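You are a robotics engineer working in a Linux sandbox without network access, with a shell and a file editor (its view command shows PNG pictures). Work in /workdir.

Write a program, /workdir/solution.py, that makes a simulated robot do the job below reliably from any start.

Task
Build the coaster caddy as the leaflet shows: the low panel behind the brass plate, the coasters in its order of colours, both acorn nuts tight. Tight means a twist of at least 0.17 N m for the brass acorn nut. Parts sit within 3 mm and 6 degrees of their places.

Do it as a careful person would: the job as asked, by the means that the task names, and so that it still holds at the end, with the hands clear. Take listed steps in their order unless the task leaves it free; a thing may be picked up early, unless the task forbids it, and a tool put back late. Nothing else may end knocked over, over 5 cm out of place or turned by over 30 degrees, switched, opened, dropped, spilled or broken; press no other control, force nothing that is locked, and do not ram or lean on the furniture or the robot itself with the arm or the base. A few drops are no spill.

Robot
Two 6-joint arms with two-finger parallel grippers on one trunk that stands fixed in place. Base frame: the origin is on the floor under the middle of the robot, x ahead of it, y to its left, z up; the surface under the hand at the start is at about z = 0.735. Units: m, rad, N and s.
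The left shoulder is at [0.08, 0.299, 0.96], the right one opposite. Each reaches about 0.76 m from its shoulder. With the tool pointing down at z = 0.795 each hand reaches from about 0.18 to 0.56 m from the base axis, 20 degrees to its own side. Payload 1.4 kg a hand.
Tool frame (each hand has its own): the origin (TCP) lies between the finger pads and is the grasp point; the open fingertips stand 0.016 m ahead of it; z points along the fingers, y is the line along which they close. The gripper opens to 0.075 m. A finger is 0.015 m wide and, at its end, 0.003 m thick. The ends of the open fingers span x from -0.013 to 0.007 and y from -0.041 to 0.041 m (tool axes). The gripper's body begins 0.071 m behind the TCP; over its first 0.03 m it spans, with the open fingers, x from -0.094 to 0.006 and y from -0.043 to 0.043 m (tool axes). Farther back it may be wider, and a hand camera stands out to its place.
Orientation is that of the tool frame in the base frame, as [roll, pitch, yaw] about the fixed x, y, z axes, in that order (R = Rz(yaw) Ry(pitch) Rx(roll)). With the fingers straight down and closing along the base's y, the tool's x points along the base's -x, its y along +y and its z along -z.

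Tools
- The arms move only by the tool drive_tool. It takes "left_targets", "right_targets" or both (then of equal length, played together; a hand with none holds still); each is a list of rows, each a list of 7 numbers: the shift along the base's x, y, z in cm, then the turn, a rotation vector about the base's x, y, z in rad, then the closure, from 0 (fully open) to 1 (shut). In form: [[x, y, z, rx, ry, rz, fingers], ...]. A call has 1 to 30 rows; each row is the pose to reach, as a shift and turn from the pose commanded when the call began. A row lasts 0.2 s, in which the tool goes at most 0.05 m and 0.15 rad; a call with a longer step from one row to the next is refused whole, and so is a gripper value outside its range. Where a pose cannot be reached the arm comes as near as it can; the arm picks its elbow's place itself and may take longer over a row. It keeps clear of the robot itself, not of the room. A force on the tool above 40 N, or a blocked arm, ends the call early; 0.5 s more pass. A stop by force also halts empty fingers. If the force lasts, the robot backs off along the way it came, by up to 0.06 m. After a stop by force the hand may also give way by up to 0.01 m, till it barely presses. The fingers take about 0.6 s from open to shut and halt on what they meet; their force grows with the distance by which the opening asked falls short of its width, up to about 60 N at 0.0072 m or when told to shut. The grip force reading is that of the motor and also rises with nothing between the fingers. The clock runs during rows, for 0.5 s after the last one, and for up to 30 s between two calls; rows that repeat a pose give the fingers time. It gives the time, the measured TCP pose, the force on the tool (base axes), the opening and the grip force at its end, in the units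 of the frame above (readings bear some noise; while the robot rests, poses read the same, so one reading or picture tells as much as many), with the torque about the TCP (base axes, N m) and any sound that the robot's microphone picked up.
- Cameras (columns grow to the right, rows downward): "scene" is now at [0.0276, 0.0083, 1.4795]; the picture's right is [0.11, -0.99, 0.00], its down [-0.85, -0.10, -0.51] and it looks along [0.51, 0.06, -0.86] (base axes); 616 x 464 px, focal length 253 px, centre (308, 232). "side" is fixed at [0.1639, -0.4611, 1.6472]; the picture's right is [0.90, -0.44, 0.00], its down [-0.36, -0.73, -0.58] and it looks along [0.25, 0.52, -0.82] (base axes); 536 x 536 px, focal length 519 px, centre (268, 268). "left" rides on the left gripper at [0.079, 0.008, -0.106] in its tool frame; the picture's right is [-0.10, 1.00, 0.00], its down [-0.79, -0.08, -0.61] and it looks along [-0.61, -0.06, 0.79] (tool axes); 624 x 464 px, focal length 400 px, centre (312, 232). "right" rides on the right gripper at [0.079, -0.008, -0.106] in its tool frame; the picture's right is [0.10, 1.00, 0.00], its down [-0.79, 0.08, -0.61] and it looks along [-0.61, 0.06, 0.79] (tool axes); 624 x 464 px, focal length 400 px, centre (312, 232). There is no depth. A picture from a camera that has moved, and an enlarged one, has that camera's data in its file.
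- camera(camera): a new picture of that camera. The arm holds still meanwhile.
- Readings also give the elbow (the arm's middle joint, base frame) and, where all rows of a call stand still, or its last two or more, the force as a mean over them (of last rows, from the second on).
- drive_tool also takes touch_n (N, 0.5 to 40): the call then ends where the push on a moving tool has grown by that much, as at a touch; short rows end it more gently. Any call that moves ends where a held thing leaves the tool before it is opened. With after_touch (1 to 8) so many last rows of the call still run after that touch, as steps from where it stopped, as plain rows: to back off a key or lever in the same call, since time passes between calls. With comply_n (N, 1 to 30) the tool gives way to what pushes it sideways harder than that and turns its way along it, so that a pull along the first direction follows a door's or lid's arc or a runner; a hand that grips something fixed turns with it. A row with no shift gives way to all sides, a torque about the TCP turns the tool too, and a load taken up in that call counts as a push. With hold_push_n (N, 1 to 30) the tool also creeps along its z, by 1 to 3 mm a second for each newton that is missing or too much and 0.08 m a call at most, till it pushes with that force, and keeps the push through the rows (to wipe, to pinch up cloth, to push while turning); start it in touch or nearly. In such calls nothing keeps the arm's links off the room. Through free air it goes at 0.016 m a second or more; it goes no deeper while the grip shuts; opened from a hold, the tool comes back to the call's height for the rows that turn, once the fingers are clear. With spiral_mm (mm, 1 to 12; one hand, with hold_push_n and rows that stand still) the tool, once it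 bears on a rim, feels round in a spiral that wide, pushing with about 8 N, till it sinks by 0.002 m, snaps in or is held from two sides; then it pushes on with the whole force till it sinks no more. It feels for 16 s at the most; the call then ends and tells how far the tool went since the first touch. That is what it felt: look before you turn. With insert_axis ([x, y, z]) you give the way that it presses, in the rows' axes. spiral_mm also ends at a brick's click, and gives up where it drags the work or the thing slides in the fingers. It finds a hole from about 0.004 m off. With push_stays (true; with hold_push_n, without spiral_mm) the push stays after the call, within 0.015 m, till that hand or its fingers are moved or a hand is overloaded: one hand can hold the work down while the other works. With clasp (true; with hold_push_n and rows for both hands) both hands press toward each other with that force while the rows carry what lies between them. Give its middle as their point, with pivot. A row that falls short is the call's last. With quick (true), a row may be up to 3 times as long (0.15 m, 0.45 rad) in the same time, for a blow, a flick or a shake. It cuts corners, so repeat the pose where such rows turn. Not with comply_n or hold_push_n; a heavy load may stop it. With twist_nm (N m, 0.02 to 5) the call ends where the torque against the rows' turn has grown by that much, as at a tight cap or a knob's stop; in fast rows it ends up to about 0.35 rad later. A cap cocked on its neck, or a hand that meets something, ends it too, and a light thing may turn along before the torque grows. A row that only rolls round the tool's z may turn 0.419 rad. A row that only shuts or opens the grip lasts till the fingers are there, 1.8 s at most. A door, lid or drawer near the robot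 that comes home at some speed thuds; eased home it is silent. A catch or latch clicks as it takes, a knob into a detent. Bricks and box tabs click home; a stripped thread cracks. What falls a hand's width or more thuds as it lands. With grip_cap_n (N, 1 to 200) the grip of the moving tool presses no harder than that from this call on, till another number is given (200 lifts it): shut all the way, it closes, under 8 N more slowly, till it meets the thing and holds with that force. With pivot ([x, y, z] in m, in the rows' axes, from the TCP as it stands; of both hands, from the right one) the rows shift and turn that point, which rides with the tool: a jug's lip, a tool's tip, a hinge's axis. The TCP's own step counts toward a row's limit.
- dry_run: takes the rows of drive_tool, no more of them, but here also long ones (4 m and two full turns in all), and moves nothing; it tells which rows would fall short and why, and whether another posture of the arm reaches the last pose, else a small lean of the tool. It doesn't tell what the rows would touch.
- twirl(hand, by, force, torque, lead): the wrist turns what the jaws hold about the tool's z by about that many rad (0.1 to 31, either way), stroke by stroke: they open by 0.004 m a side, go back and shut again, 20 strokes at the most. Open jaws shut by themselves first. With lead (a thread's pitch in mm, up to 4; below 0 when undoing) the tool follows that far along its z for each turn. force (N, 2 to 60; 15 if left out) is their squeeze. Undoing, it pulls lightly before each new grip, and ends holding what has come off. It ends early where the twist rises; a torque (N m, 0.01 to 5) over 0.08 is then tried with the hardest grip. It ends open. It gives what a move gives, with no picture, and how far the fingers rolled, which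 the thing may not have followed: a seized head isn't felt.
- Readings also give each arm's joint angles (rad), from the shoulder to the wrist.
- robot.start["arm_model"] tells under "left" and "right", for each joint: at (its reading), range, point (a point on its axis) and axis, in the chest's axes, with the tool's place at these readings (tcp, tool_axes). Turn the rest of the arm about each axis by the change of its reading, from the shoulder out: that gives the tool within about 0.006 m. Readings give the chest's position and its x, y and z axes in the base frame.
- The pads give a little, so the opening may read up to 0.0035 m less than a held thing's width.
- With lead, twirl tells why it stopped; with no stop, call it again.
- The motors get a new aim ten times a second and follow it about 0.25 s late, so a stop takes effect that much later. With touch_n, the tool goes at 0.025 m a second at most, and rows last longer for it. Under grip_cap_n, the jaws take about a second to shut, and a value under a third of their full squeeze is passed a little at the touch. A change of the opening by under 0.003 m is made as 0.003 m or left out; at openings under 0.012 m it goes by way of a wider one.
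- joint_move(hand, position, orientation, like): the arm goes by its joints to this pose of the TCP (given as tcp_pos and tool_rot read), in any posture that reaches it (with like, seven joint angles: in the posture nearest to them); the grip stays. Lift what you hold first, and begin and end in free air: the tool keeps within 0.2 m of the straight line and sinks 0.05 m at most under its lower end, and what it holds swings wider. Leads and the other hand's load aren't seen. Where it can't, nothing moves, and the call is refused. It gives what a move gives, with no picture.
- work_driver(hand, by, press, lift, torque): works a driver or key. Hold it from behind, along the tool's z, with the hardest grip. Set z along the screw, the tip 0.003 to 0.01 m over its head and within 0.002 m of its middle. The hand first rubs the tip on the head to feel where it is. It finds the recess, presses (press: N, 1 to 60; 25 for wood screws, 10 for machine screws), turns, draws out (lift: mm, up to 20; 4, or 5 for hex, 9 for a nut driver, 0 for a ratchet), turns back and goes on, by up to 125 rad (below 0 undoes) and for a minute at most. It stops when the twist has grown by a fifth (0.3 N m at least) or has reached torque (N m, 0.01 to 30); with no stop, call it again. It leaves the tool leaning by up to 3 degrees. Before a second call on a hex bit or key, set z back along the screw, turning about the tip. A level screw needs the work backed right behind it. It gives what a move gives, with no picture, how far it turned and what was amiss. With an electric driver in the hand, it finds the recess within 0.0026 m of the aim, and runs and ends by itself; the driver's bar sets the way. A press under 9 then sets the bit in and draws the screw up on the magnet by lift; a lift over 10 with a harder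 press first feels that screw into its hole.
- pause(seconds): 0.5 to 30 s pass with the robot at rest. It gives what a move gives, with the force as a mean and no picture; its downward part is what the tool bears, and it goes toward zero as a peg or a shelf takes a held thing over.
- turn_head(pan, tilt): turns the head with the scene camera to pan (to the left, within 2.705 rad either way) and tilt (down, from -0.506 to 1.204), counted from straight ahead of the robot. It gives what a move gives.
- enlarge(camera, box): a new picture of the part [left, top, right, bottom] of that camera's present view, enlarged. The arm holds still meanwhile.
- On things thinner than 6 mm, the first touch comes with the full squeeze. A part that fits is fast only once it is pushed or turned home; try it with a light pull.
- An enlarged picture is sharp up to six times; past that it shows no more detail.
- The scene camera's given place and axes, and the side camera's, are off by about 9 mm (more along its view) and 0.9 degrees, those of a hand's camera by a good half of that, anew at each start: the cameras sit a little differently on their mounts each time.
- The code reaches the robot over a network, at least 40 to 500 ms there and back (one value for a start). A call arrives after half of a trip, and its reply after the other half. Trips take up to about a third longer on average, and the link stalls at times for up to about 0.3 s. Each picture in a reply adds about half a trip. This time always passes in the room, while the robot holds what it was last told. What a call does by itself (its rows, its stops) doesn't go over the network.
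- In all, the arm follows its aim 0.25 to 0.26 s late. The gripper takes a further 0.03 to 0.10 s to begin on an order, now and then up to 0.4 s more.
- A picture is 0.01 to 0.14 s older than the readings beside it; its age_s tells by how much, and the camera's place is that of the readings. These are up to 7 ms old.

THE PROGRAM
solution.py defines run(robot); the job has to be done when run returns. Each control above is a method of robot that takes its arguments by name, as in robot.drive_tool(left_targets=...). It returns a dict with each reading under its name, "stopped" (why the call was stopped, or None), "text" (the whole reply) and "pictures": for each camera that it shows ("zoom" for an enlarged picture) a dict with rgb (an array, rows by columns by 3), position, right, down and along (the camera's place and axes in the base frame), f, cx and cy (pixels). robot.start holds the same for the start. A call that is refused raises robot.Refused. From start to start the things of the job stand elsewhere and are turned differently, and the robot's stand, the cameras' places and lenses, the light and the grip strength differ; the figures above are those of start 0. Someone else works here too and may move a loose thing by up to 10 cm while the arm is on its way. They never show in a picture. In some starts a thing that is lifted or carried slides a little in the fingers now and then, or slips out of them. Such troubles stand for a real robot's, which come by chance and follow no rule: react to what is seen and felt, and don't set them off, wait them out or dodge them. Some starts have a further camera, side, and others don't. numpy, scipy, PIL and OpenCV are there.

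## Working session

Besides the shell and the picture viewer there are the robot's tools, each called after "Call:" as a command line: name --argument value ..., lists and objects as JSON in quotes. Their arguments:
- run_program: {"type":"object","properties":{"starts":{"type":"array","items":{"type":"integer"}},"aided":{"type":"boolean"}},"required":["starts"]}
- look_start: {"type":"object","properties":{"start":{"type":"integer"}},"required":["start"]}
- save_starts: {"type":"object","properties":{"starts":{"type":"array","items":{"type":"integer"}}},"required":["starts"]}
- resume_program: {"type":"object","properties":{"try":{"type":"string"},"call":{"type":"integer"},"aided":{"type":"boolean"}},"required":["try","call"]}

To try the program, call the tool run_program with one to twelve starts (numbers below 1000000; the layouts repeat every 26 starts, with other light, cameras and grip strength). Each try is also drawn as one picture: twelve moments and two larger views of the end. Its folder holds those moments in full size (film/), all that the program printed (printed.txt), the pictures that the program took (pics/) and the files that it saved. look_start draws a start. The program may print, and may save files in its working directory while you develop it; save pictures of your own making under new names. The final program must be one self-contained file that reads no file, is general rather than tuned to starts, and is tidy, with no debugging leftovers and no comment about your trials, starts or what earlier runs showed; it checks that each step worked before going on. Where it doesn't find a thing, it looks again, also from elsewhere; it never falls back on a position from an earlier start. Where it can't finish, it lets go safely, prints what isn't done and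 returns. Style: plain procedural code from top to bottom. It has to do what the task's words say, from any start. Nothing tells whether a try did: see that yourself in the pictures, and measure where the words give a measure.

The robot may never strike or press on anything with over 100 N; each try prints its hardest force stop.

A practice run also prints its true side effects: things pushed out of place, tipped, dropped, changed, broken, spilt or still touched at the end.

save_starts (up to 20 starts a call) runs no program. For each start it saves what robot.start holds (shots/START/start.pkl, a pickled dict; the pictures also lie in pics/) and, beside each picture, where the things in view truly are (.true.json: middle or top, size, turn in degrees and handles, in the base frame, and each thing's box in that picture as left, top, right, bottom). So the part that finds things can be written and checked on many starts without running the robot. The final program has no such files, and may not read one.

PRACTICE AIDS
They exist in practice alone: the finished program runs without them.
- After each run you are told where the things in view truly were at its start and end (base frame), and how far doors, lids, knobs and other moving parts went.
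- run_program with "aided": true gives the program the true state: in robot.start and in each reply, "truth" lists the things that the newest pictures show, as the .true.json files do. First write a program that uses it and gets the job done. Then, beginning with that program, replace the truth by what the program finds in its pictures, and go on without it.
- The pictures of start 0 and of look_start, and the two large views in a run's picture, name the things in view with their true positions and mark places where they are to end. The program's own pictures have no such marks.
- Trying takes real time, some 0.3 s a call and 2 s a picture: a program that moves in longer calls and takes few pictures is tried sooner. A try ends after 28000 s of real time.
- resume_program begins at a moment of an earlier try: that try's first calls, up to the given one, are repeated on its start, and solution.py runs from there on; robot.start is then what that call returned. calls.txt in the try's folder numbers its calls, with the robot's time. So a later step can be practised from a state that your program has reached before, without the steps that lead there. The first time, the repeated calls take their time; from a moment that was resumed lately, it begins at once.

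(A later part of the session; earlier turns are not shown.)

Call:
run_program --starts '[110,111,112,113,114,115,116,117,118,119,120,121]'

```text
start 110: the program ran to its end; ended at 1620 s after 710 calls; force stops 0; side effects: none; picture: runs/032_start110/film.png
truly, at the start (base frame, m): walnut caddy end middle [0.53, -0.213, 0.806], turned 90.0 degrees; walnut caddy end middle [0.53, -0.283, 0.806], turned 90.0 degrees; tall leather panel middle [0.455, 0.202, 0.776], turned -90.0 degrees; low leather panel middle [0.4, 0.202, 0.762], turned -90.0 degrees; small burgundy coaster middle [0.54, 0.181, 0.789], turned -90.0 degrees; small green coaster middle [0.54, 0.292, 0.789], turned -90.0 degrees; small black coaster middle [0.54, 0.107, 0.789], turned -90.0 degrees; small black coaster middle [0.54, 0.218, 0.789], turned -90.0 degrees; small green coaster middle [0.54, 0.144, 0.789], turned -90.0 degrees; small burgundy coaster middle [0.54, 0.255, 0.789], turned -90.0 degrees; caddy handle middle [0.41, -0.253, 0.76], turned -90.0 degrees; brass acorn nut middle [0.485, -0.353, 0.754], turned -90.0 degrees; brass acorn nut middle [0.532, -0.343, 0.754], turned 95.0 degrees; brass letter y type middle [0.57, 0.438, 0.754], turned 87.0 degrees; brass star type middle [0.57, 0.497, 0.754], turned -86.0 degrees; brass letter h type middle [0.57, 0.378, 0.754], turned 0.0 degrees
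truly, at the end (base frame, m): walnut caddy end middle [0.504, 0.05, 0.816], turned -91.0 degrees; walnut caddy end middle [0.502, -0.137, 0.816], turned 90.0 degrees; tall leather panel middle [0.553, -0.045, 0.786], turned -90.0 degrees; low leather panel middle [0.452, -0.044, 0.772], turned -90.0 degrees; small burgundy coaster middle [0.504, -0.108, 0.799], turned -90.0 degrees; small green coaster middle [0.505, -0.004, 0.799], turned -90.0 degrees; small black coaster middle [0.504, -0.056, 0.799], turned -91.0 degrees; small black coaster middle [0.504, -0.03, 0.799], turned -90.0 degrees; small green coaster middle [0.503, -0.082, 0.799], turned -90.0 degrees; small burgundy coaster middle [0.505, 0.022, 0.799], turned -91.0 degrees; caddy handle middle [0.503, -0.043, 0.885], turned -91.0 degrees; brass acorn nut middle [0.502, -0.136, 0.901], turned -115.0 degrees; brass acorn nut middle [0.503, 0.05, 0.901], turned 146.0 degrees; brass letter y type middle [0.57, 0.438, 0.754], turned 87.0 degrees; brass letter h type middle [0.57, 0.378, 0.754], turned 0.0 degrees; brass star type middle [0.57, 0.497, 0.754], turned -86.0 degrees
The right nut is down on the handle and took a twist of 0.33 N m.
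The left nut is down on the handle and took a twist of 0.36 N m.
The caddy is built and both nuts are tight.

start 111: the program ran to its end; ended at 1185 s after 634 calls; force stops 0; side effects: none; picture: runs/032_start111/film.png
truly, at the start (base frame, m): walnut caddy end middle [0.53, -0.213, 0.806], turned 90.0 degrees; walnut caddy end middle [0.53, -0.283, 0.806], turned 90.0 degrees; tall leather panel middle [0.455, 0.202, 0.776], turned -90.0 degrees; low leather panel middle [0.4, 0.202, 0.762], turned -90.0 degrees; small burgundy coaster middle [0.54, 0.181, 0.789], turned -90.0 degrees; small green coaster middle [0.54, 0.292, 0.789], turned -90.0 degrees; small black coaster middle [0.54, 0.107, 0.789], turned -90.0 degrees; small black coaster middle [0.54, 0.218, 0.789], turned -90.0 degrees; small green coaster middle [0.54, 0.144, 0.789], turned -90.0 degrees; small burgundy coaster middle [0.54, 0.255, 0.789], turned -90.0 degrees; caddy handle middle [0.41, -0.253, 0.76], turned -90.0 degrees; brass acorn nut middle [0.493, -0.366, 0.754], turned 74.0 degrees; brass acorn nut middle [0.55, -0.353, 0.754], turned -90.0 degrees; brass letter y type middle [0.57, 0.438, 0.754], turned 87.0 degrees; brass star type middle [0.57, 0.497, 0.754], turned -86.0 degrees; brass letter h type middle [0.57, 0.378, 0.754], turned 0.0 degrees
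truly, at the end (base frame, m): walnut caddy end middle [0.499, 0.051, 0.816], turned -90.0 degrees; walnut caddy end middle [0.5, -0.137, 0.816], turned 90.0 degrees; tall leather panel middle [0.55, -0.044, 0.786], turned -90.0 degrees; low leather panel middle [0.448, -0.043, 0.772], turned -90.0 degrees; small burgundy coaster middle [0.5, -0.108, 0.799], turned -90.0 degrees; small green coaster middle [0.5, -0.004, 0.799], turned -90.0 degrees; small black coaster middle [0.5, -0.056, 0.799], turned -90.0 degrees; small black coaster middle [0.499, -0.03, 0.799], turned -90.0 degrees; small green coaster middle [0.501, -0.082, 0.799], turned -90.0 degrees; small burgundy coaster middle [0.5, 0.022, 0.799], turned -90.0 degrees; caddy handle middle [0.501, -0.043, 0.885], turned -90.0 degrees; brass acorn nut middle [0.493, -0.366, 0.754], turned 74.0 degrees; brass acorn nut middle [0.391, 0.02, 0.755], turned -111.0 degrees; brass letter y type middle [0.57, 0.438, 0.754], turned 87.0 degrees; brass letter h type middle [0.57, 0.378, 0.754], turned 0.0 degrees; brass star type middle [0.57, 0.497, 0.754], turned -86.0 degrees
Stopped: the right nut did not go into its place.
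Not done: right nut, left nut

start 112: the program ran to its end; ended at 1442 s after 712 calls; force stops 0; side effects: none; picture: runs/032_start112/film.png
truly, at the start (base frame, m): walnut caddy end middle [0.53, -0.213, 0.806], turned 90.0 degrees; walnut caddy end middle [0.53, -0.283, 0.806], turned 90.0 degrees; tall leather panel middle [0.455, 0.202, 0.776], turned -90.0 degrees; low leather panel middle [0.4, 0.202, 0.762], turned -90.0 degrees; small burgundy coaster middle [0.54, 0.181, 0.789], turned -90.0 degrees; small green coaster middle [0.54, 0.292, 0.789], turned -90.0 degrees; small black coaster middle [0.54, 0.107, 0.789], turned -90.0 degrees; small black coaster middle [0.54, 0.218, 0.789], turned -90.0 degrees; small green coaster middle [0.54, 0.144, 0.789], turned -90.0 degrees; small burgundy coaster middle [0.54, 0.255, 0.789], turned -90.0 degrees; caddy handle middle [0.41, -0.253, 0.76], turned -90.0 degrees; brass acorn nut middle [0.485, -0.353, 0.754], turned -90.0 degrees; brass acorn nut middle [0.55, -0.353, 0.754], turned -90.0 degrees; caddy base middle [0.5, -0.043, 0.822], turned -90.0 degrees; caddy project board middle [0.5, -0.043, 0.752], turned -90.0 degrees; brass letter y type middle [0.57, 0.438, 0.754], turned 87.0 degrees
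truly, at the end (base frame, m): walnut caddy end middle [0.507, 0.05, 0.816], turned -90.0 degrees; walnut caddy end middle [0.507, -0.137, 0.816], turned 90.0 degrees; tall leather panel middle [0.557, -0.043, 0.786], turned -90.0 degrees; low leather panel middle [0.456, -0.045, 0.772], turned -90.0 degrees; small burgundy coaster middle [0.508, -0.108, 0.799], turned -90.0 degrees; small green coaster middle [0.508, -0.004, 0.799], turned -90.0 degrees; small black coaster middle [0.506, -0.056, 0.799], turned -90.0 degrees; small black coaster middle [0.508, -0.031, 0.799], turned -90.0 degrees; small green coaster middle [0.507, -0.082, 0.799], turned -90.0 degrees; small burgundy coaster middle [0.507, 0.021, 0.799], turned -90.0 degrees; caddy handle middle [0.507, -0.043, 0.885], turned -90.0 degrees; brass acorn nut middle [0.506, -0.137, 0.901], turned -116.0 degrees; brass acorn nut middle [0.506, 0.05, 0.901], turned -37.0 degrees; brass letter y type middle [0.57, 0.438, 0.754], turned 87.0 degrees; brass letter h type middle [0.57, 0.378, 0.754], turned 0.0 degrees; brass star type middle [0.57, 0.497, 0.754], turned -86.0 degrees
The right nut is down on the handle and took a twist of 0.35 N m.
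The left nut is down on the handle and took a twist of 0.34 N m.
The caddy is built and both nuts are tight.

start 113: the program ran to its end; ended at 1358 s after 648 calls; force stops 0; side effects: none; picture: runs/032_start113/film.png
truly, at the start (base frame, m): walnut caddy end middle [0.48, -0.113, 0.806], turned 90.0 degrees; walnut caddy end middle [0.48, -0.183, 0.806], turned 90.0 degrees; tall leather panel middle [0.405, 0.302, 0.776], turned -90.0 degrees; low leather panel middle [0.35, 0.302, 0.762], turned -90.0 degrees; small burgundy coaster middle [0.49, 0.281, 0.789], turned -90.0 degrees; small green coaster middle [0.49, 0.392, 0.789], turned -90.0 degrees; small black coaster middle [0.49, 0.207, 0.789], turned -90.0 degrees; small black coaster middle [0.49, 0.318, 0.789], turned -90.0 degrees; small green coaster middle [0.49, 0.244, 0.789], turned -90.0 degrees; small burgundy coaster middle [0.49, 0.355, 0.789], turned -90.0 degrees; caddy handle middle [0.36, -0.153, 0.76], turned -90.0 degrees; brass acorn nut middle [0.446, -0.247, 0.754], turned -47.0 degrees; brass acorn nut middle [0.5, -0.253, 0.754], turned -90.0 degrees; brass letter h type middle [0.52, 0.478, 0.754], turned 0.0 degrees; brass letter y type middle [0.52, 0.538, 0.754], turned 87.0 degrees; brass star type middle [0.52, 0.597, 0.754], turned -86.0 degrees
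truly, at the end (base frame, m): walnut caddy end middle [0.453, 0.151, 0.816], turned -90.0 degrees; walnut caddy end middle [0.455, -0.037, 0.816], turned 90.0 degrees; tall leather panel middle [0.504, 0.057, 0.786], turned -90.0 degrees; low leather panel middle [0.403, 0.058, 0.772], turned -89.0 degrees; small burgundy coaster middle [0.454, -0.008, 0.799], turned -90.0 degrees; small green coaster middle [0.454, 0.096, 0.799], turned -90.0 degrees; small black coaster middle [0.455, 0.044, 0.799], turned -90.0 degrees; small black coaster middle [0.454, 0.07, 0.799], turned -90.0 degrees; small green coaster middle [0.455, 0.018, 0.799], turned -90.0 degrees; small burgundy coaster middle [0.455, 0.122, 0.799], turned -90.0 degrees; caddy handle middle [0.455, 0.057, 0.885], turned -90.0 degrees; brass acorn nut middle [0.453, 0.15, 0.901], turned -69.0 degrees; brass acorn nut middle [0.454, -0.037, 0.901], turned -117.0 degrees; brass letter h type middle [0.52, 0.478, 0.754], turned 0.0 degrees; brass letter y type middle [0.52, 0.538, 0.754], turned 87.0 degrees; brass star type middle [0.52, 0.597, 0.754], turned -86.0 degrees
The right nut is down on the handle and took a twist of 0.38 N m.
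The left nut is down on the handle and took a twist of 0.35 N m.
The caddy is built and both nuts are tight.

start 114: the program ran to its end; ended at 1499 s after 689 calls; force stops 0; side effects: none; picture: runs/032_start114/film.png
truly, at the start (base frame, m): walnut caddy end middle [0.53, -0.213, 0.806], turned 90.0 degrees; walnut caddy end middle [0.53, -0.283, 0.806], turned 90.0 degrees; tall leather panel middle [0.455, 0.202, 0.776], turned -90.0 degrees; low leather panel middle [0.4, 0.202, 0.762], turned -90.0 degrees; small burgundy coaster middle [0.54, 0.181, 0.789], turned -90.0 degrees; small green coaster middle [0.54, 0.292, 0.789], turned -90.0 degrees; small black coaster middle [0.54, 0.107, 0.789], turned -90.0 degrees; small black coaster middle [0.54, 0.218, 0.789], turned -90.0 degrees; small green coaster middle [0.54, 0.144, 0.789], turned -90.0 degrees; small burgundy coaster middle [0.54, 0.255, 0.789], turned -90.0 degrees; caddy handle middle [0.41, -0.253, 0.76], turned -90.0 degrees; brass acorn nut middle [0.485, -0.353, 0.754], turned -90.0 degrees; brass acorn nut middle [0.55, -0.353, 0.754], turned -90.0 degrees; brass letter y type middle [0.57, 0.438, 0.754], turned 87.0 degrees; brass star type middle [0.57, 0.497, 0.754], turned -86.0 degrees; brass letter h type middle [0.57, 0.378, 0.754], turned 0.0 degrees
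truly, at the end (base frame, m): walnut caddy end middle [0.507, 0.05, 0.816], turned -91.0 degrees; walnut caddy end middle [0.505, -0.138, 0.816], turned 89.0 degrees; tall leather panel middle [0.557, -0.046, 0.786], turned -91.0 degrees; low leather panel middle [0.455, -0.044, 0.772], turned -91.0 degrees; small burgundy coaster middle [0.506, -0.109, 0.799], turned -91.0 degrees; small green coaster middle [0.508, -0.005, 0.799], turned -91.0 degrees; small black coaster middle [0.506, -0.057, 0.799], turned -91.0 degrees; small black coaster middle [0.506, -0.031, 0.799], turned -91.0 degrees; small green coaster middle [0.506, -0.083, 0.799], turned -91.0 degrees; small burgundy coaster middle [0.508, 0.021, 0.799], turned -91.0 degrees; caddy handle middle [0.506, -0.045, 0.885], turned -91.0 degrees; brass acorn nut middle [0.504, -0.138, 0.901], turned -115.0 degrees; brass acorn nut middle [0.507, 0.049, 0.901], turned -36.0 degrees; brass letter y type middle [0.57, 0.438, 0.754], turned 87.0 degrees; brass letter h type middle [0.57, 0.378, 0.754], turned 0.0 degrees; brass star type middle [0.57, 0.497, 0.754], turned -86.0 degrees
The right nut is down on the handle and took a twist of 0.42 N m.
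The left nut is down on the handle and took a twist of 0.33 N m.
The caddy is built and both nuts are tight.

start 115: the program ran to its end; ended at 779 s after 289 calls; force stops 0; side effects: none; picture: runs/032_start115/film.png
truly, at the start (base frame, m): walnut caddy end middle [0.53, -0.213, 0.806], turned 90.0 degrees; walnut caddy end middle [0.53, -0.283, 0.806], turned 90.0 degrees; tall leather panel middle [0.455, 0.202, 0.776], turned -90.0 degrees; low leather panel middle [0.4, 0.202, 0.762], turned -90.0 degrees; small burgundy coaster middle [0.54, 0.181, 0.789], turned -90.0 degrees; small green coaster middle [0.54, 0.292, 0.789], turned -90.0 degrees; small black coaster middle [0.54, 0.107, 0.789], turned -90.0 degrees; small black coaster middle [0.54, 0.218, 0.789], turned -90.0 degrees; small green coaster middle [0.54, 0.144, 0.789], turned -90.0 degrees; small burgundy coaster middle [0.54, 0.255, 0.789], turned -90.0 degrees; caddy handle middle [0.41, -0.253, 0.76], turned -90.0 degrees; brass acorn nut middle [0.485, -0.353, 0.754], turned -90.0 degrees; brass acorn nut middle [0.56, -0.369, 0.754], turned -70.0 degrees; caddy base middle [0.5, -0.043, 0.822], turned -90.0 degrees; caddy project board middle [0.5, -0.043, 0.752], turned -90.0 degrees; brass letter y type middle [0.57, 0.438, 0.754], turned 87.0 degrees
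truly, at the end (base frame, m): walnut caddy end middle [0.501, 0.051, 0.816], turned -90.0 degrees; walnut caddy end middle [0.5, -0.137, 0.816], turned 90.0 degrees; tall leather panel middle [0.356, 0.02, 0.747], turned -90.0 degrees; low leather panel middle [0.4, 0.202, 0.762], turned -90.0 degrees; small burgundy coaster middle [0.54, 0.181, 0.789], turned -90.0 degrees; small green coaster middle [0.54, 0.292, 0.789], turned -90.0 degrees; small black coaster middle [0.54, 0.107, 0.789], turned -90.0 degrees; small black coaster middle [0.54, 0.218, 0.789], turned -90.0 degrees; small green coaster middle [0.54, 0.144, 0.789], turned -90.0 degrees; small burgundy coaster middle [0.54, 0.255, 0.789], turned -90.0 degrees; caddy handle middle [0.41, -0.253, 0.76], turned -90.0 degrees; brass acorn nut middle [0.485, -0.353, 0.754], turned -90.0 degrees; brass acorn nut middle [0.56, -0.369, 0.754], turned -70.0 degrees; brass letter y type middle [0.57, 0.438, 0.754], turned 87.0 degrees; brass letter h type middle [0.57, 0.378, 0.754], turned 0.0 degrees; brass star type middle [0.57, 0.497, 0.754], turned -86.0 degrees
Stopped: the tall panel did not go into its place.
Not done: tall panel, low panel, first black coaster, second black coaster, first green coaster, second green coaster, first burgundy coaster, second burgundy coaster, handle, right nut, left nut

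start 116: the program ran to its end; ended at 1610 s after 680 calls; force stops 0; side effects: none; picture: runs/032_start116/film.png
truly, at the start (base frame, m): walnut caddy end middle [0.53, -0.263, 0.806], turned 90.0 degrees; walnut caddy end middle [0.53, -0.333, 0.806], turned 90.0 degrees; tall leather panel middle [0.455, 0.152, 0.776], turned -90.0 degrees; low leather panel middle [0.4, 0.152, 0.762], turned -90.0 degrees; small burgundy coaster middle [0.54, 0.131, 0.789], turned -90.0 degrees; small green coaster middle [0.54, 0.242, 0.789], turned -90.0 degrees; small black coaster middle [0.54, 0.057, 0.789], turned -90.0 degrees; small black coaster middle [0.54, 0.168, 0.789], turned -90.0 degrees; small green coaster middle [0.54, 0.094, 0.789], turned -90.0 degrees; small burgundy coaster middle [0.54, 0.205, 0.789], turned -90.0 degrees; caddy handle middle [0.41, -0.303, 0.76], turned -90.0 degrees; brass acorn nut middle [0.505, -0.389, 0.754], turned 104.0 degrees; brass acorn nut middle [0.55, -0.403, 0.754], turned -90.0 degrees; caddy base middle [0.5, -0.093, 0.822], turned -90.0 degrees; caddy project board middle [0.5, -0.093, 0.752], turned -90.0 degrees; brass star type middle [0.57, 0.447, 0.754], turned -86.0 degrees
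truly, at the end (base frame, m): walnut caddy end middle [0.507, 0.001, 0.816], turned -92.0 degrees; walnut caddy end middle [0.5, -0.186, 0.816], turned 88.0 degrees; tall leather panel middle [0.554, -0.096, 0.786], turned -92.0 degrees; low leather panel middle [0.453, -0.092, 0.772], turned -92.0 degrees; small burgundy coaster middle [0.5, -0.158, 0.799], turned -92.0 degrees; small green coaster middle [0.506, -0.054, 0.799], turned -92.0 degrees; small black coaster middle [0.502, -0.106, 0.799], turned -92.0 degrees; small black coaster middle [0.503, -0.08, 0.799], turned -92.0 degrees; small green coaster middle [0.502, -0.132, 0.799], turned -92.0 degrees; small burgundy coaster middle [0.505, -0.028, 0.799], turned -92.0 degrees; caddy handle middle [0.504, -0.093, 0.885], turned -92.0 degrees; brass acorn nut middle [0.507, 0.0, 0.901], turned 112.0 degrees; brass acorn nut middle [0.499, -0.186, 0.901], turned -78.0 degrees; brass star type middle [0.57, 0.447, 0.754], turned -86.0 degrees; brass letter y type middle [0.57, 0.388, 0.754], turned 87.0 degrees; brass letter s type middle [0.57, 0.507, 0.754], turned 2.0 degrees
The right nut is down on the handle and took a twist of 0.35 N m.
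The left nut is down on the handle and took a twist of 0.40 N m.
The caddy is built and both nuts are tight.

start 117: the program ran to its end; ended at 1372 s after 662 calls; force stops 0; side effects: none; picture: runs/032_start117/film.png
truly, at the start (base frame, m): walnut caddy end middle [0.53, -0.213, 0.806], turned 90.0 degrees; walnut caddy end middle [0.53, -0.283, 0.806], turned 90.0 degrees; tall leather panel middle [0.455, 0.202, 0.776], turned -90.0 degrees; low leather panel middle [0.4, 0.202, 0.762], turned -90.0 degrees; small burgundy coaster middle [0.54, 0.181, 0.789], turned -90.0 degrees; small green coaster middle [0.54, 0.292, 0.789], turned -90.0 degrees; small black coaster middle [0.54, 0.107, 0.789], turned -90.0 degrees; small black coaster middle [0.54, 0.218, 0.789], turned -90.0 degrees; small green coaster middle [0.54, 0.144, 0.789], turned -90.0 degrees; small burgundy coaster middle [0.54, 0.255, 0.789], turned -90.0 degrees; caddy handle middle [0.41, -0.253, 0.76], turned -90.0 degrees; brass acorn nut middle [0.5, -0.359, 0.754], turned -75.0 degrees; brass acorn nut middle [0.55, -0.353, 0.754], turned -90.0 degrees; brass letter y type middle [0.57, 0.438, 0.754], turned 87.0 degrees; brass star type middle [0.57, 0.497, 0.754], turned -86.0 degrees; brass letter h type middle [0.57, 0.378, 0.754], turned 0.0 degrees
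truly, at the end (base frame, m): walnut caddy end middle [0.506, 0.049, 0.816], turned -91.0 degrees; walnut caddy end middle [0.502, -0.138, 0.816], turned 88.0 degrees; tall leather panel middle [0.554, -0.045, 0.786], turned -91.0 degrees; low leather panel middle [0.454, -0.043, 0.772], turned -92.0 degrees; small burgundy coaster middle [0.503, -0.109, 0.799], turned -91.0 degrees; small green coaster middle [0.506, -0.005, 0.799], turned -91.0 degrees; small black coaster middle [0.503, -0.057, 0.799], turned -91.0 degrees; small black coaster middle [0.505, -0.031, 0.799], turned -91.0 degrees; small green coaster middle [0.503, -0.083, 0.799], turned -91.0 degrees; small burgundy coaster middle [0.506, 0.021, 0.799], turned -91.0 degrees; caddy handle middle [0.505, -0.044, 0.885], turned -91.0 degrees; brass acorn nut middle [0.502, -0.137, 0.901], turned -102.0 degrees; brass acorn nut middle [0.506, 0.049, 0.901], turned -117.0 degrees; brass letter y type middle [0.57, 0.438, 0.754], turned 87.0 degrees; brass letter h type middle [0.57, 0.378, 0.754], turned 0.0 degrees; brass star type middle [0.57, 0.497, 0.754], turned -86.0 degrees
The right nut is down on the handle and took a twist of 0.34 N m.
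The left nut is down on the handle and took a twist of 0.36 N m.
The caddy is built and both nuts are tight.

start 118: the program ran to its end; ended at 1671 s after 650 calls; force stops 0; side effects: none; picture: runs/032_start118/film.png
truly, at the start (base frame, m): walnut caddy end middle [0.53, -0.213, 0.806], turned 90.0 degrees; walnut caddy end middle [0.53, -0.283, 0.806], turned 90.0 degrees; tall leather panel middle [0.455, 0.202, 0.776], turned -90.0 degrees; low leather panel middle [0.4, 0.202, 0.762], turned -90.0 degrees; small burgundy coaster middle [0.54, 0.181, 0.789], turned -90.0 degrees; small green coaster middle [0.54, 0.292, 0.789], turned -90.0 degrees; small black coaster middle [0.54, 0.107, 0.789], turned -90.0 degrees; small black coaster middle [0.54, 0.218, 0.789], turned -90.0 degrees; small green coaster middle [0.54, 0.144, 0.789], turned -90.0 degrees; small burgundy coaster middle [0.54, 0.255, 0.789], turned -90.0 degrees; caddy handle middle [0.41, -0.253, 0.76], turned -90.0 degrees; brass acorn nut middle [0.483, -0.37, 0.754], turned -82.0 degrees; brass acorn nut middle [0.55, -0.353, 0.754], turned -90.0 degrees; brass letter y type middle [0.57, 0.438, 0.754], turned 87.0 degrees; brass star type middle [0.57, 0.497, 0.754], turned -86.0 degrees; brass letter h type middle [0.57, 0.378, 0.754], turned 0.0 degrees
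truly, at the end (base frame, m): walnut caddy end middle [0.505, 0.05, 0.816], turned -91.0 degrees; walnut caddy end middle [0.503, -0.137, 0.816], turned 90.0 degrees; tall leather panel middle [0.554, -0.044, 0.786], turned -91.0 degrees; low leather panel middle [0.453, -0.045, 0.772], turned -91.0 degrees; small burgundy coaster middle [0.504, -0.108, 0.799], turned -91.0 degrees; small green coaster middle [0.506, -0.005, 0.799], turned -91.0 degrees; small black coaster middle [0.504, -0.057, 0.799], turned -91.0 degrees; small black coaster middle [0.506, -0.031, 0.799], turned -91.0 degrees; small green coaster middle [0.505, -0.083, 0.799], turned -90.0 degrees; small burgundy coaster middle [0.504, 0.021, 0.799], turned -91.0 degrees; caddy handle middle [0.504, -0.044, 0.885], turned -91.0 degrees; brass acorn nut middle [0.505, 0.05, 0.901], turned -10.0 degrees; brass acorn nut middle [0.503, -0.137, 0.901], turned -76.0 degrees; brass letter y type middle [0.57, 0.438, 0.754], turned 87.0 degrees; brass letter h type middle [0.57, 0.378, 0.754], turned 0.0 degrees; brass star type middle [0.57, 0.497, 0.754], turned -86.0 degrees
The right nut is down on the handle and took a twist of 0.34 N m.
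The left nut is down on the handle and took a twist of 0.34 N m.
The caddy is built and both nuts are tight.

start 119: the program ran to its end; ended at 1521 s after 726 calls; force stops 0; side effects: none; picture: runs/032_start119/film.png
truly, at the start (base frame, m): walnut caddy end middle [0.53, -0.263, 0.806], turned 90.0 degrees; walnut caddy end middle [0.53, -0.333, 0.806], turned 90.0 degrees; tall leather panel middle [0.455, 0.152, 0.776], turned -90.0 degrees; low leather panel middle [0.4, 0.152, 0.762], turned -90.0 degrees; small burgundy coaster middle [0.54, 0.131, 0.789], turned -90.0 degrees; small green coaster middle [0.54, 0.242, 0.789], turned -90.0 degrees; small black coaster middle [0.54, 0.057, 0.789], turned -90.0 degrees; small black coaster middle [0.54, 0.168, 0.789], turned -90.0 degrees; small green coaster middle [0.54, 0.094, 0.789], turned -90.0 degrees; small burgundy coaster middle [0.54, 0.205, 0.789], turned -90.0 degrees; caddy handle middle [0.41, -0.303, 0.76], turned -90.0 degrees; brass acorn nut middle [0.483, -0.418, 0.754], turned 44.0 degrees; brass acorn nut middle [0.55, -0.403, 0.754], turned -90.0 degrees; caddy base middle [0.5, -0.093, 0.822], turned -90.0 degrees; caddy project board middle [0.5, -0.093, 0.752], turned -90.0 degrees; brass star type middle [0.57, 0.447, 0.754], turned -86.0 degrees
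truly, at the end (base frame, m): walnut caddy end middle [0.508, 0.003, 0.816], turned -89.0 degrees; walnut caddy end middle [0.509, -0.185, 0.816], turned 90.0 degrees; tall leather panel middle [0.559, -0.092, 0.786], turned -90.0 degrees; low leather panel middle [0.458, -0.09, 0.772], turned -90.0 degrees; small burgundy coaster middle [0.511, -0.156, 0.799], turned -90.0 degrees; small green coaster middle [0.51, -0.052, 0.799], turned -89.0 degrees; small black coaster middle [0.51, -0.104, 0.799], turned -90.0 degrees; small black coaster middle [0.51, -0.078, 0.799], turned -90.0 degrees; small green coaster middle [0.509, -0.13, 0.799], turned -90.0 degrees; small burgundy coaster middle [0.51, -0.026, 0.799], turned -90.0 degrees; caddy handle middle [0.509, -0.092, 0.885], turned -90.0 degrees; brass acorn nut middle [0.508, -0.185, 0.901], turned 80.0 degrees; brass acorn nut middle [0.507, 0.002, 0.901], turned -37.0 degrees; brass star type middle [0.57, 0.447, 0.754], turned -86.0 degrees; brass letter y type middle [0.57, 0.388, 0.754], turned 87.0 degrees; brass letter s type middle [0.57, 0.507, 0.754], turned 2.0 degrees
The right nut is down on the handle and took a twist of 0.34 N m.
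The left nut is down on the handle and took a twist of 0.36 N m.
The caddy is built and both nuts are tight.

start 120: the program ran to its end; ended at 1583 s after 681 calls; force stops 0; side effects: none; picture: runs/032_start120/film.png
truly, at the start (base frame, m): walnut caddy end middle [0.53, -0.213, 0.806], turned 90.0 degrees; walnut caddy end middle [0.53, -0.283, 0.806], turned 90.0 degrees; tall leather panel middle [0.455, 0.202, 0.776], turned -90.0 degrees; low leather panel middle [0.4, 0.202, 0.762], turned -90.0 degrees; small burgundy coaster middle [0.54, 0.181, 0.789], turned -90.0 degrees; small green coaster middle [0.54, 0.292, 0.789], turned -90.0 degrees; small black coaster middle [0.54, 0.107, 0.789], turned -90.0 degrees; small black coaster middle [0.54, 0.218, 0.789], turned -90.0 degrees; small green coaster middle [0.54, 0.144, 0.789], turned -90.0 degrees; small burgundy coaster middle [0.54, 0.255, 0.789], turned -90.0 degrees; caddy handle middle [0.41, -0.253, 0.76], turned -90.0 degrees; brass acorn nut middle [0.47, -0.365, 0.754], turned 178.0 degrees; brass acorn nut middle [0.542, -0.345, 0.754], turned -123.0 degrees; caddy base middle [0.5, -0.043, 0.822], turned -90.0 degrees; caddy project board middle [0.5, -0.043, 0.752], turned -90.0 degrees; brass letter y type middle [0.57, 0.438, 0.754], turned 87.0 degrees
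truly, at the end (base frame, m): walnut caddy end middle [0.507, 0.05, 0.816], turned -90.0 degrees; walnut caddy end middle [0.507, -0.137, 0.816], turned 90.0 degrees; tall leather panel middle [0.557, -0.045, 0.786], turned -90.0 degrees; low leather panel middle [0.456, -0.042, 0.772], turned -90.0 degrees; small burgundy coaster middle [0.507, -0.108, 0.799], turned -90.0 degrees; small green coaster middle [0.508, -0.005, 0.799], turned -90.0 degrees; small black coaster middle [0.507, -0.056, 0.799], turned -90.0 degrees; small black coaster middle [0.508, -0.03, 0.799], turned -90.0 degrees; small green coaster middle [0.507, -0.082, 0.799], turned -90.0 degrees; small burgundy coaster middle [0.507, 0.022, 0.799], turned -90.0 degrees; caddy handle middle [0.506, -0.044, 0.885], turned -90.0 degrees; brass acorn nut middle [0.506, -0.137, 0.901], turned -146.0 degrees; brass acorn nut middle [0.506, 0.05, 0.901], turned -32.0 degrees; brass letter y type middle [0.57, 0.438, 0.754], turned 87.0 degrees; brass letter h type middle [0.57, 0.378, 0.754], turned 0.0 degrees; brass star type middle [0.57, 0.497, 0.754], turned -86.0 degrees
The right nut is down on the handle and took a twist of 0.33 N m.
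The left nut is down on the handle and took a twist of 0.34 N m.
The caddy is built and both nuts are tight.

start 121: the program ran to its end; ended at 1376 s after 662 calls; force stops 0; side effects: none; picture: runs/032_start121/film.png
truly, at the start (base frame, m): walnut caddy end middle [0.53, -0.163, 0.806], turned 90.0 degrees; walnut caddy end middle [0.53, -0.233, 0.806], turned 90.0 degrees; tall leather panel middle [0.455, 0.252, 0.776], turned -90.0 degrees; low leather panel middle [0.4, 0.252, 0.762], turned -90.0 degrees; small burgundy coaster middle [0.54, 0.231, 0.789], turned -90.0 degrees; small green coaster middle [0.54, 0.342, 0.789], turned -90.0 degrees; small black coaster middle [0.54, 0.157, 0.789], turned -90.0 degrees; small black coaster middle [0.54, 0.268, 0.789], turned -90.0 degrees; small green coaster middle [0.54, 0.194, 0.789], turned -90.0 degrees; small burgundy coaster middle [0.54, 0.305, 0.789], turned -90.0 degrees; caddy handle middle [0.41, -0.203, 0.76], turned -90.0 degrees; brass acorn nut middle [0.47, -0.322, 0.754], turned -148.0 degrees; brass acorn nut middle [0.545, -0.32, 0.754], turned -123.0 degrees; caddy base middle [0.5, 0.007, 0.822], turned -90.0 degrees; caddy project board middle [0.5, 0.007, 0.752], turned -90.0 degrees; brass letter y type middle [0.57, 0.488, 0.754], turned 87.0 degrees
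truly, at the end (base frame, m): walnut caddy end middle [0.507, 0.1, 0.816], turned -92.0 degrees; walnut caddy end middle [0.501, -0.087, 0.816], turned 88.0 degrees; tall leather panel middle [0.554, 0.004, 0.786], turned -92.0 degrees; low leather panel middle [0.454, 0.009, 0.772], turned -92.0 degrees; small burgundy coaster middle [0.502, -0.058, 0.799], turned -92.0 degrees; small green coaster middle [0.506, 0.045, 0.799], turned -92.0 degrees; small black coaster middle [0.504, -0.007, 0.799], turned -92.0 degrees; small black coaster middle [0.506, 0.019, 0.799], turned -92.0 degrees; small green coaster middle [0.503, -0.033, 0.799], turned -92.0 degrees; small burgundy coaster middle [0.505, 0.071, 0.799], turned -92.0 degrees; caddy handle middle [0.505, 0.007, 0.885], turned -92.0 degrees; brass acorn nut middle [0.507, 0.1, 0.901], turned -95.0 degrees; brass acorn nut middle [0.501, -0.087, 0.901], turned -130.0 degrees; brass letter h type middle [0.57, 0.428, 0.754], turned 0.0 degrees; brass letter y type middle [0.57, 0.488, 0.754], turned 87.0 degrees; brass star type middle [0.57, 0.547, 0.754], turned -86.0 degrees
The right nut is down on the handle and took a twist of 0.33 N m.
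The left nut is down on the handle and took a twist of 0.33 N m.
The caddy is built and both nuts are tight.
```

```bash
cd /workdir/dev; python3 a3.py 032 2>&1 | cut -c1-330; echo; grep -nE 'PLAN|TAKE|LOOK_FOR|DROP|SNAP|INSERT|failed|LIE|stopped|PUT_AS|ENTER' ../runs/032_start111/trace.txt | sed -n '/right nut/,$p' | cut -d: -f2- | cut -c1-190 | head -120
```

```text
032_start110 le:snapG@84 le:enter57@154 ln:enter25@594 {'tp': 2, 'fbc': 2, 'sbc': 2} Mz [] off 0.86
032_start111 STOP@#181stopped in row 10 (right hand): the held thing left the tool lp:found@186 h:enter24@405 STOP@#421stopped in row 7 (right hand): the held thing left the tool; rn:found@425 {'tp': 2, 'fbc': 2, 'sbc': 2, 'rn': 12} Mz [] off 1.53
032_start112 le:enter40@137 fbc:take-fail@371 fbc:found@373 rn:enter25@464 {'tp': 2, 'fbc': 3, 'sbc': 2} Mz [] off 1.59
032_start113 le:enter23@120 {'fbc': 2, 'sbc': 2, 'ln': 2} Mz [] off 1.41
032_start114 le:enter39@137 rn:enter18@450 {'tp': 2, 'fbc': 2, 'sbc': 2} Mz [] off 0.87
032_start115 le:INSERT le@104 le:snapG@109 le:enter46@145 tp:snapG@171 STOP@#185stopped in row 8 (right hand): the held thing left the tool; tp:snap@189 tp:snap@190 tp:snap@190 tp:snap@190 tp:found@193 tp:take-fail@198 tp:snap@202 tp:snap@202 tp:snap@205 tp:found@205 tp:take-fail@208 tp:snap@211 tp:snap@214 tp:found@214 tp:take-
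032_start116  {'tp': 2, 'fbc': 2, 'sbc': 2} Mz [] off 1.96
032_start117 ln:take-fail@523 ln:found@525 {'tp': 2, 'fbc': 2, 'sbc': 2, 'ln': 2} Mz [] off 1.47
032_start118  {'tp': 2, 'fbc': 2, 'sbc': 2} Mz [] off 0.92
032_start119 re:enter32@77 h:enter23@415 {'tp': 2, 'fbc': 2, 'sbc': 2} Mz [] off 1.57
032_start120 re:enter21@65 le:enter24@129 fbc:found@362 {'tp': 2, 'fbc': 2, 'sbc': 2} Mz [] off 1.62
032_start121  {'tp': 2, 'fbc': 2, 'sbc': 2, 'ln': 2} Mz [] off 1.41

[34] LOOK_FOR right nut False [   0.    0. -100.    0.    0.    0.] None
[35] LOOK_FOR right nut True [  49.81 -309.97    0.      0.      0.      0.06] None
[36] LOOK_FOR left nut False [   0.    0. -100.    0.    0.    0.] None
[37] LOOK_FOR left nut True [  -7.23 -322.9    -0.     -0.     -0.      0.  ] None
[37] PLAN right end r at [ 0.  0. 86.] yaw -0 pitch 40 goal [ -0. -93.  10.] -0 cost 0.51 drop 0
[45] TAKE right end True
[59] ENTER True
[72] INSERT right end True [-0.29 -0.66  0.19 -0.07  0.   -0.11]
[72] PLAN left end r at [ 0.  0. 86.] yaw -0 pitch 30 goal [-108.   20.    0.] 90 cost 0.44 drop 0
[81] TAKE left end True
[90] PLAN left end l at [ 0.  0. 86.] yaw 180 pitch 45 goal [ 0. 93. 10.] 180 cost 0.69 drop 0
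[98] TAKE left end True
[112] ENTER True
[125] INSERT left end True [ 0.4  -0.09  0.34  0.   -0.06 -0.12]
[125] PLAN tall panel l at [ 0.  0. 44.] yaw -90 pitch 15 goal [-108.   50.    0.] 0 cost 0.32 drop 0
[133] TAKE tall panel True
[142] PLAN tall panel r at [ 0.  0. 44.] yaw 90 pitch 50 goal [51. -0. 10.] 0 cost 1.00 drop 0
[150] TAKE tall panel True
[161] ENTER True
[172] INSERT tall panel True [-0.64 -0.26  0.25 -0.01  0.02  0.07]
[172] PLAN low panel r at [ 0.  0. 33.] yaw 90 pitch 50 goal [-51.  -0.  10.] 0 cost 1.36 drop 6
  #181 t365.9 r10  F[-0.5, -0.3, -0.8] Mz0.0 gap 0.0 36.7 stopped in row 10 (right hand): the held thing left the tool; the commanded pose is now the measured one ['heard: thud', 'stopped in
[186] LOOK_FOR low panel True [-100.19  243.05   -0.01   -0.08    0.21   -0.24] None
[186] PLAN low panel l at [ 0.  0. 33.] yaw -90 pitch 30 goal [-51.  -0.  10.] -0 cost 1.62 drop 6
[194] TAKE low panel True
[205] ENTER True
[217] INSERT low panel True [-0.53  0.21  0.25  0.06 -0.04 -0.12]
[217] PLAN first black coaster l at [-20.   0.  81.] yaw -0 pitch 55 goal [ -0. -13.  10.] 0 cost 1.01 drop 0
[225] TAKE first black coaster True
[236] ENTER True
[242] INSERT first black coaster True [-0.41 -0.61 -0.6  -1.05  0.16  0.27]
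[242] PLAN second black coaster l at [ 0.  0. 81.] yaw -0 pitch 40 goal [-0. 13. 10.] -0 cost 1.17 drop 0
[250] TAKE second black coaster True
[261] ENTER True
[267] INSERT second black coaster True [-0.73 -0.16 -0.27 -0.25  0.27 -0.04]
[267] PLAN first green coaster l at [-10.   0.  81.] yaw -0 pitch 45 goal [ -0. -39.  10.] -0 cost 1.17 drop 0
[275] TAKE first green coaster True
[287] ENTER True
[293] INSERT first green coaster True [ 0.72  0.02  0.09  0.12  0.21 -0.04]
[293] PLAN second green coaster l at [ 0.  0. 81.] yaw -0 pitch 35 goal [-0. 39. 10.] 0 cost 0.91 drop 0
[301] TAKE second green coaster True
[312] ENTER True
[318] INSERT second green coaster True [0.09 0.02 0.05 0.12 0.07 0.04]
[318] PLAN first burgundy coaster l at [-30.   0.  81.] yaw -0 pitch 55 goal [ -0. -65.  10.] -0 cost 2.05 drop 0
[327] TAKE first burgundy coaster True
[338] ENTER True
[346] INSERT first burgundy coaster True [-1.21  0.29 -0.22  0.05 -0.38  0.25]
[346] PLAN second burgundy coaster l at [-30.   0.  81.] yaw -0 pitch 55 goal [-0. 65. 10.] 0 cost 1.73 drop 0
[355] TAKE second burgundy coaster True
[366] ENTER True
[372] INSERT second burgundy coaster True [-0.1  -0.55 -0.02 -0.36  0.09 -0.34]
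[372] PLAN handle r at [ 0.  0. 14.] yaw 90 pitch 45 goal [ -0.   0. 135.] -0 cost 0.67 drop 0
[381] TAKE handle True
[405] ENTER True
[412] INSERT handle True [ 0.2   0.48  0.21 -0.1  -0.61 -0.02]
[412] PLAN right nut r at [-5.  2. 19.] yaw -20 pitch 25 goal [ -0. -93. 153.] 40 cost 0.61 drop 0
[420] TAKE right nut True
  #421 t802.8 r12  F[0.4, 0.9, -0.4] Mz0.0 gap 0.0 37.8 stopped in row 7 (right hand): the held thing left the tool; the commanded pose is now the measured one ['heard: thud', 'stopped in ro
[425] LIE [  -7.1  -322.82    8.5 ] tilt 0 dir -103 14 1.0
[425] LIE [  45.69 -199.15   12.08] tilt 158 dir -103 52 0.79
[425] LIE [ 178.57 -179.19   11.59] tilt 128 dir -10 19 0.89
[425] LOOK_FOR right nut True [  44.99 -202.19   19.99 -154.18   36.63    0.18] None
[425] PLAN right nut r at [ 4.  0. -2.] yaw -0 pitch -158 goal [-115.  -37.   19.] -90 cost 2.96 drop 0
[428] LIE [  46.2  -199.48   11.36] tilt 159 dir -92 101 0.61
[433] TAKE right nut True
[445] LIE [-114.91  -40.29   11.24] tilt 159 dir 94 94 0.51
[445] PLAN right nut r at [9. 0. 1.] yaw -0 pitch -129 goal [-121.  -34.   12.] 135 cost 0.51 drop 0
[448] LIE [-115.08  -40.11   10.97] tilt 157 dir 88 90 0.59
[452] TAKE right nut True
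[463] LIE [-115.16  -35.42   11.96] tilt 152 dir -42 55 0.6
[463] PLAN right nut r at [11. -0.  4.] yaw 180 pitch 112 goal [-120.  -45.   10.] -135 cost 0.36 drop 0
[466] LIE [-115.14  -35.46   11.95] tilt 153 dir -40 56 0.57
[471] TAKE right nut True
[483] LIE [-113.32  -38.14   11.13] tilt 178 dir -156 79 0.62
[483] PLAN right nut r at [-7.  0. -1.] yaw 180 pitch -142 goal [-115.  -40.   20.] -0 cost 0.18 drop 0
[486] LIE [-114.59  -38.82   11.9 ] tilt 179 dir -162 49 0.73
[490] TAKE right nut True
[501] LIE [-114.72  -40.28   12.25] tilt 178 dir 177 47 0.72
[501] PLAN right nut r at [-9.  0.  1.] yaw 180 pitch -132 goal [-115.  -40.   20.] -0 cost 0.13 drop 0
[504] LIE [-113.85  -40.25   11.56] tilt 178 dir 158 43 0.58
[508] TAKE right nut True
[519] LIE [-114.98  -38.7    11.85] tilt 178 dir 165 34 0.88
[519] PLAN right nut r at [-5.  0. -2.] yaw 180 pitch -152 goal [-115.  -40.   20.] -0 cost 0.19 drop 0
[522] LIE [-114.95  -38.45   12.  ] tilt 178 dir -170 59 0.73
[527] TAKE right nut True
[538] LIE [-113.99  -39.81   10.52] tilt 177 dir 162 93 0.59
[538] PLAN right nut l at [-8.  0.  1.] yaw 180 pitch -133 goal [-115.   60.   20.] -0 cost 0.19 drop 0
[543] LIE [-115.41  -39.74   11.64] tilt 178 dir 171 51 0.63
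[547] TAKE right nut True
[558] LIE [-115.19   59.83   11.9 ] tilt 178 dir 174 36 0.83
[558] PLAN right nut l at [-7.  0. -1.] yaw 180 pitch -142 goal [-115.   60.   20.] -0 cost 0.17 drop 0
[561] LIE [-115.47   60.01   12.08] tilt 179 dir 180 48 0.71
[565] TAKE right nut True
[576] LIE [-113.99   60.57   12.26] tilt 179 dir 172 48 0.65
[576] PLAN right nut l at [-6.  0. -2.] yaw 180 pitch -151 goal [-115.   60.   20.] -0 cost 0.19 drop 0
[579] LIE [-112.34   60.28   11.22] tilt 178 dir -164 75 0.59
[583] TAKE right nut True
[594] LIE [-114.38   59.84   10.83] tilt 177 dir -128 67 0.57
[594] PLAN right nut l at [ 4.  0. -2.] yaw -0 pitch -157 goal [-120.   55.   17.] 45 cost 0.38 drop 0
[598] LIE [-115.02   60.14   11.64] tilt 177 dir 91 99 0.54
[602] TAKE right nut True
[613] LIE [-111.32   65.33   12.01] tilt 159 dir -116 56 0.89
[613] PLAN right nut l at [ 7.  0. -0.] yaw -0 pitch -139 goal [-121.   54.   15.] 45 cost 0.38 drop 0
[616] LIE [-110.7    65.17   11.57] tilt 157 dir -133 92 0.49
[621] TAKE right nut True
[632] LIE [-110.01   61.95   10.87] tilt 131 dir -133 50 0.88
```

```bash
cd /workdir/dev; grep -E 'PLAN|TAKE|LOOK_FOR|DROP|SNAP|INSERT|failed|LIE|stopped|PUT_AS|ENTER|MOUTH' ../runs/032_start115/trace.txt | sed -n '/PLAN tall/,$p' | cut -c1-190 | head -90
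```

```text
[158] PLAN tall panel l at [ 0.  0. 44.] yaw -90 pitch 20 goal [-108.   50.    0.] 0 cost 0.33 drop 0
[167] TAKE tall panel True
[171] SNAP left grip [ 5.18 -0.04 14.34 -0.1  -3.84 -0.08]
[176] PLAN tall panel r at [ 0.  0. 44.] yaw 90 pitch 50 goal [51. -1. 10.] -0 cost 1.32 drop 0
  #185 t350.7 r10  F[-0.4, 0.5, -2.0] Mz-0.03 gap 0.0 45.8 stopped in row 8 (right hand): the held thing left the tool; the commanded pose is now the measured one ['stopped in row 8 (right h
[189] SNAP tall panel [-109.2   293.77   -0.23    0.01   -5.01    0.04]
[189] LOOK_FOR tall panel False [-108.52   50.05    0.      0.      0.     -0.01] None
[190] SNAP tall panel [168.7    0.67   0.17   0.09   5.13   2.26]
[190] SNAP tall panel [-105.84 -210.86    0.01   -0.02    2.97   -0.05]
[190] SNAP tall panel [-105.83 -191.36    0.01   -0.02    2.96   -0.09]
[190] LOOK_FOR tall panel False [-108.52   50.05    0.      0.      0.     -0.01] None
[191] LOOK_FOR tall panel False [-108.52   50.05    0.      0.      0.     -0.01] None
[193] LOOK_FOR tall panel True [50.31 -0.38 12.61  0.01  0.01 -0.17] base
[193] PLAN tall panel r at [ 0.  0. 58.] yaw 90 pitch 50 goal [50. -0. 10.] -0 cost 2.05 drop 0
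[198] TAKE tall panel False
[201] LOOK_FOR tall panel False [50.68 -0.28 12.61  0.02  0.01 -0.07] base
[202] SNAP tall panel [-105.89 -221.57    0.02   -0.02    3.09    0.02]
[202] SNAP tall panel [-105.83 -191.3     0.01   -0.02    2.97   -0.09]
[202] LOOK_FOR tall panel False [50.46 -0.02 12.61  0.02  0.01  0.1 ] base
[203] LOOK_FOR tall panel False [50.34 -0.53 12.61  0.02  0.01 -0.23] base
[205] SNAP tall panel [50.61  0.07 35.09  0.01 -0.01 -0.01]
[205] LOOK_FOR tall panel True [50.71 -0.01 35.08  0.   -0.02  0.04] base
[205] PLAN tall panel r at [ 0. 15. 44.] yaw 90 pitch 50 goal [51. -0. 10.] 0 cost 1.69 drop 0
[208] TAKE tall panel False
[210] LOOK_FOR tall panel False [50.65 -0.26 35.08  0.01 -0.02 -0.09] base
[211] SNAP tall panel [-105.84 -210.83    0.01   -0.02    2.97   -0.04]
[211] LOOK_FOR tall panel False [50.48 -0.07 35.08  0.01 -0.02  0.03] base
[212] LOOK_FOR tall panel False [50.38 -0.45 35.08  0.01 -0.02 -0.21] base
[214] SNAP tall panel [50.59  0.29 35.13 -0.02 -0.03  0.  ]
[214] LOOK_FOR tall panel True [50.72  0.34 35.14 -0.   -0.05  0.04] base
[214] PLAN tall panel r at [ 0. 15. 58.] yaw 90 pitch 55 goal [51. -0. 10.] 0 cost 1.97 drop 0
[217] TAKE tall panel False
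[219] LOOK_FOR tall panel False [50.61  0.11 35.14  0.   -0.05 -0.06] base
[220] SNAP tall panel [-105.84 -211.11    0.     -0.03    2.99   -0.05]
[220] SNAP tall panel [-105.83 -191.25    0.01   -0.02    2.97   -0.09]
[220] LOOK_FOR tall panel False [50.44  0.31 35.14  0.   -0.05  0.06] base
[221] LOOK_FOR tall panel False [50.36 -0.07 35.14  0.   -0.05 -0.18] base
[223] SNAP tall panel [50.58  0.18 35.22 -0.03  0.01  0.02]
[223] LOOK_FOR tall panel True [50.61  0.28 35.24  0.01  0.02  0.08] base
[223] PLAN tall panel r at [ 0. 15. 44.] yaw 90 pitch 50 goal [51.  0. 10.] 0 cost 2.69 drop 0
[226] TAKE tall panel False
[228] LOOK_FOR tall panel False [50.56  0.06 35.24  0.01  0.02 -0.01] base
[229] SNAP tall panel [-105.9  -221.75    0.02   -0.02    3.1     0.02]
[229] SNAP tall panel [-105.71 -184.81   -0.01    0.1     2.84   -0.05]
[229] LOOK_FOR tall panel False [50.38  0.24 35.24  0.01  0.02  0.1 ] base
[230] LOOK_FOR tall panel False [50.3  -0.12 35.24  0.01  0.02 -0.13] base
[232] SNAP tall panel [50.59  0.07 35.12 -0.05  0.02  0.02]
[232] LOOK_FOR tall panel True [50.63 -0.06 35.11 -0.01  0.03  0.06] base
[232] PLAN tall panel r at [ 0. 15. 58.] yaw 90 pitch 55 goal [51. -0. 10.] 0 cost 2.96 drop 0
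[235] TAKE tall panel False
[237] LOOK_FOR tall panel False [50.59 -0.17 35.11 -0.01  0.03 -0.03] base
[238] SNAP tall panel [-105.83 -220.46    0.01   -0.01    2.98   -0.02]
[238] SNAP tall panel [-106.06 -186.67    0.46    0.09    3.04   -0.08]
[238] LOOK_FOR tall panel False [50.42  0.03 35.11 -0.    0.03  0.1 ] base
[239] LOOK_FOR tall panel False [50.34 -0.33 35.11 -0.    0.03 -0.13] base
[241] SNAP tall panel [50.58  0.2  34.61 -0.06 -0.02  0.  ]
[241] LOOK_FOR tall panel True [50.55  0.08 34.58 -0.04 -0.    0.01] base
[241] PLAN tall panel r at [ 0.  0. 44.] yaw 90 pitch 45 goal [51. -0. 10.] 0 cost 3.02 drop 0
[244] TAKE tall panel False
[246] LOOK_FOR tall panel False [50.6  -0.09 34.58 -0.03 -0.   -0.04] base
[247] SNAP tall panel [-105.84 -210.96    0.     -0.02    2.98   -0.04]
[247] SNAP tall panel [-105.81 -189.27    0.01   -0.03    2.95   -0.1 ]
[247] LOOK_FOR tall panel False [50.44  0.09 34.58 -0.03 -0.    0.07] base
[248] LOOK_FOR tall panel False [50.34 -0.26 34.58 -0.03 -0.   -0.16] base
[250] SNAP tall panel [50.56  0.39 35.   -0.03 -0.04  0.01]
[250] LOOK_FOR tall panel True [50.65  0.53 35.01  0.01 -0.06  0.07] base
[250] PLAN tall panel r at [ 0. 15. 44.] yaw 90 pitch 50 goal [51.  0. 10.] 0 cost 3.70 drop 0
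[253] TAKE tall panel False
[255] LOOK_FOR tall panel False [50.57  0.31 35.    0.02 -0.06 -0.03] base
[256] SNAP tall panel [-105.88 -224.1     0.02   -0.02    3.07   -0.  ]
[256] LOOK_FOR tall panel False [50.4   0.49 35.01  0.02 -0.06  0.09] base
[257] LOOK_FOR tall panel False [50.32  0.15 35.01  0.02 -0.06 -0.14] base
[259] SNAP tall panel [50.62 -0.05 36.77 -0.1  -0.02  0.02]
[259] LOOK_FOR tall panel True [50.6  -0.2  36.76 -0.03 -0.01 -0.03] base
[259] PLAN tall panel r at [ 0.  0. 58.] yaw 90 pitch 50 goal [51. -0. 10.] -0 cost 3.11 drop 0
[263] TAKE tall panel False
[265] LOOK_FOR tall panel False [50.64 -0.26 36.76 -0.03 -0.01 -0.03] base
[266] SNAP tall panel [168.78  -1.28   0.15   0.08   5.17   2.19]
[266] SNAP tall panel [-105.83 -220.39    0.01    0.      2.97   -0.02]
[266] SNAP tall panel [-105.8  -188.97    0.01   -0.01    2.95   -0.08]
[266] LOOK_FOR tall panel False [50.47 -0.08 36.76 -0.03 -0.01  0.09] base
[267] LOOK_FOR tall panel False [50.38 -0.42 36.76 -0.03 -0.01 -0.13] base
[269] SNAP tall panel [50.53  0.4  35.82 -0.03 -0.03  0.02]
[269] LOOK_FOR tall panel True [50.51  0.44 35.85  0.03 -0.06  0.05] base
[269] PLAN tall panel r at [ 0. 15. 58.] yaw 90 pitch 55 goal [51. -0. 10.] 0 cost 3.96 drop 0
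[272] TAKE tall panel False
[274] LOOK_FOR tall panel False [50.53  0.37 35.85  0.04 -0.06 -0.01] base
[275] SNAP tall panel [-105.9  -221.97    0.02   -0.02    3.1     0.  ]
[275] LOOK_FOR tall panel False [50.37  0.54 35.85  0.04 -0.06  0.1 ] base
[276] LOOK_FOR tall panel False [50.28  0.2  35.85  0.04 -0.06 -0.13] base
```

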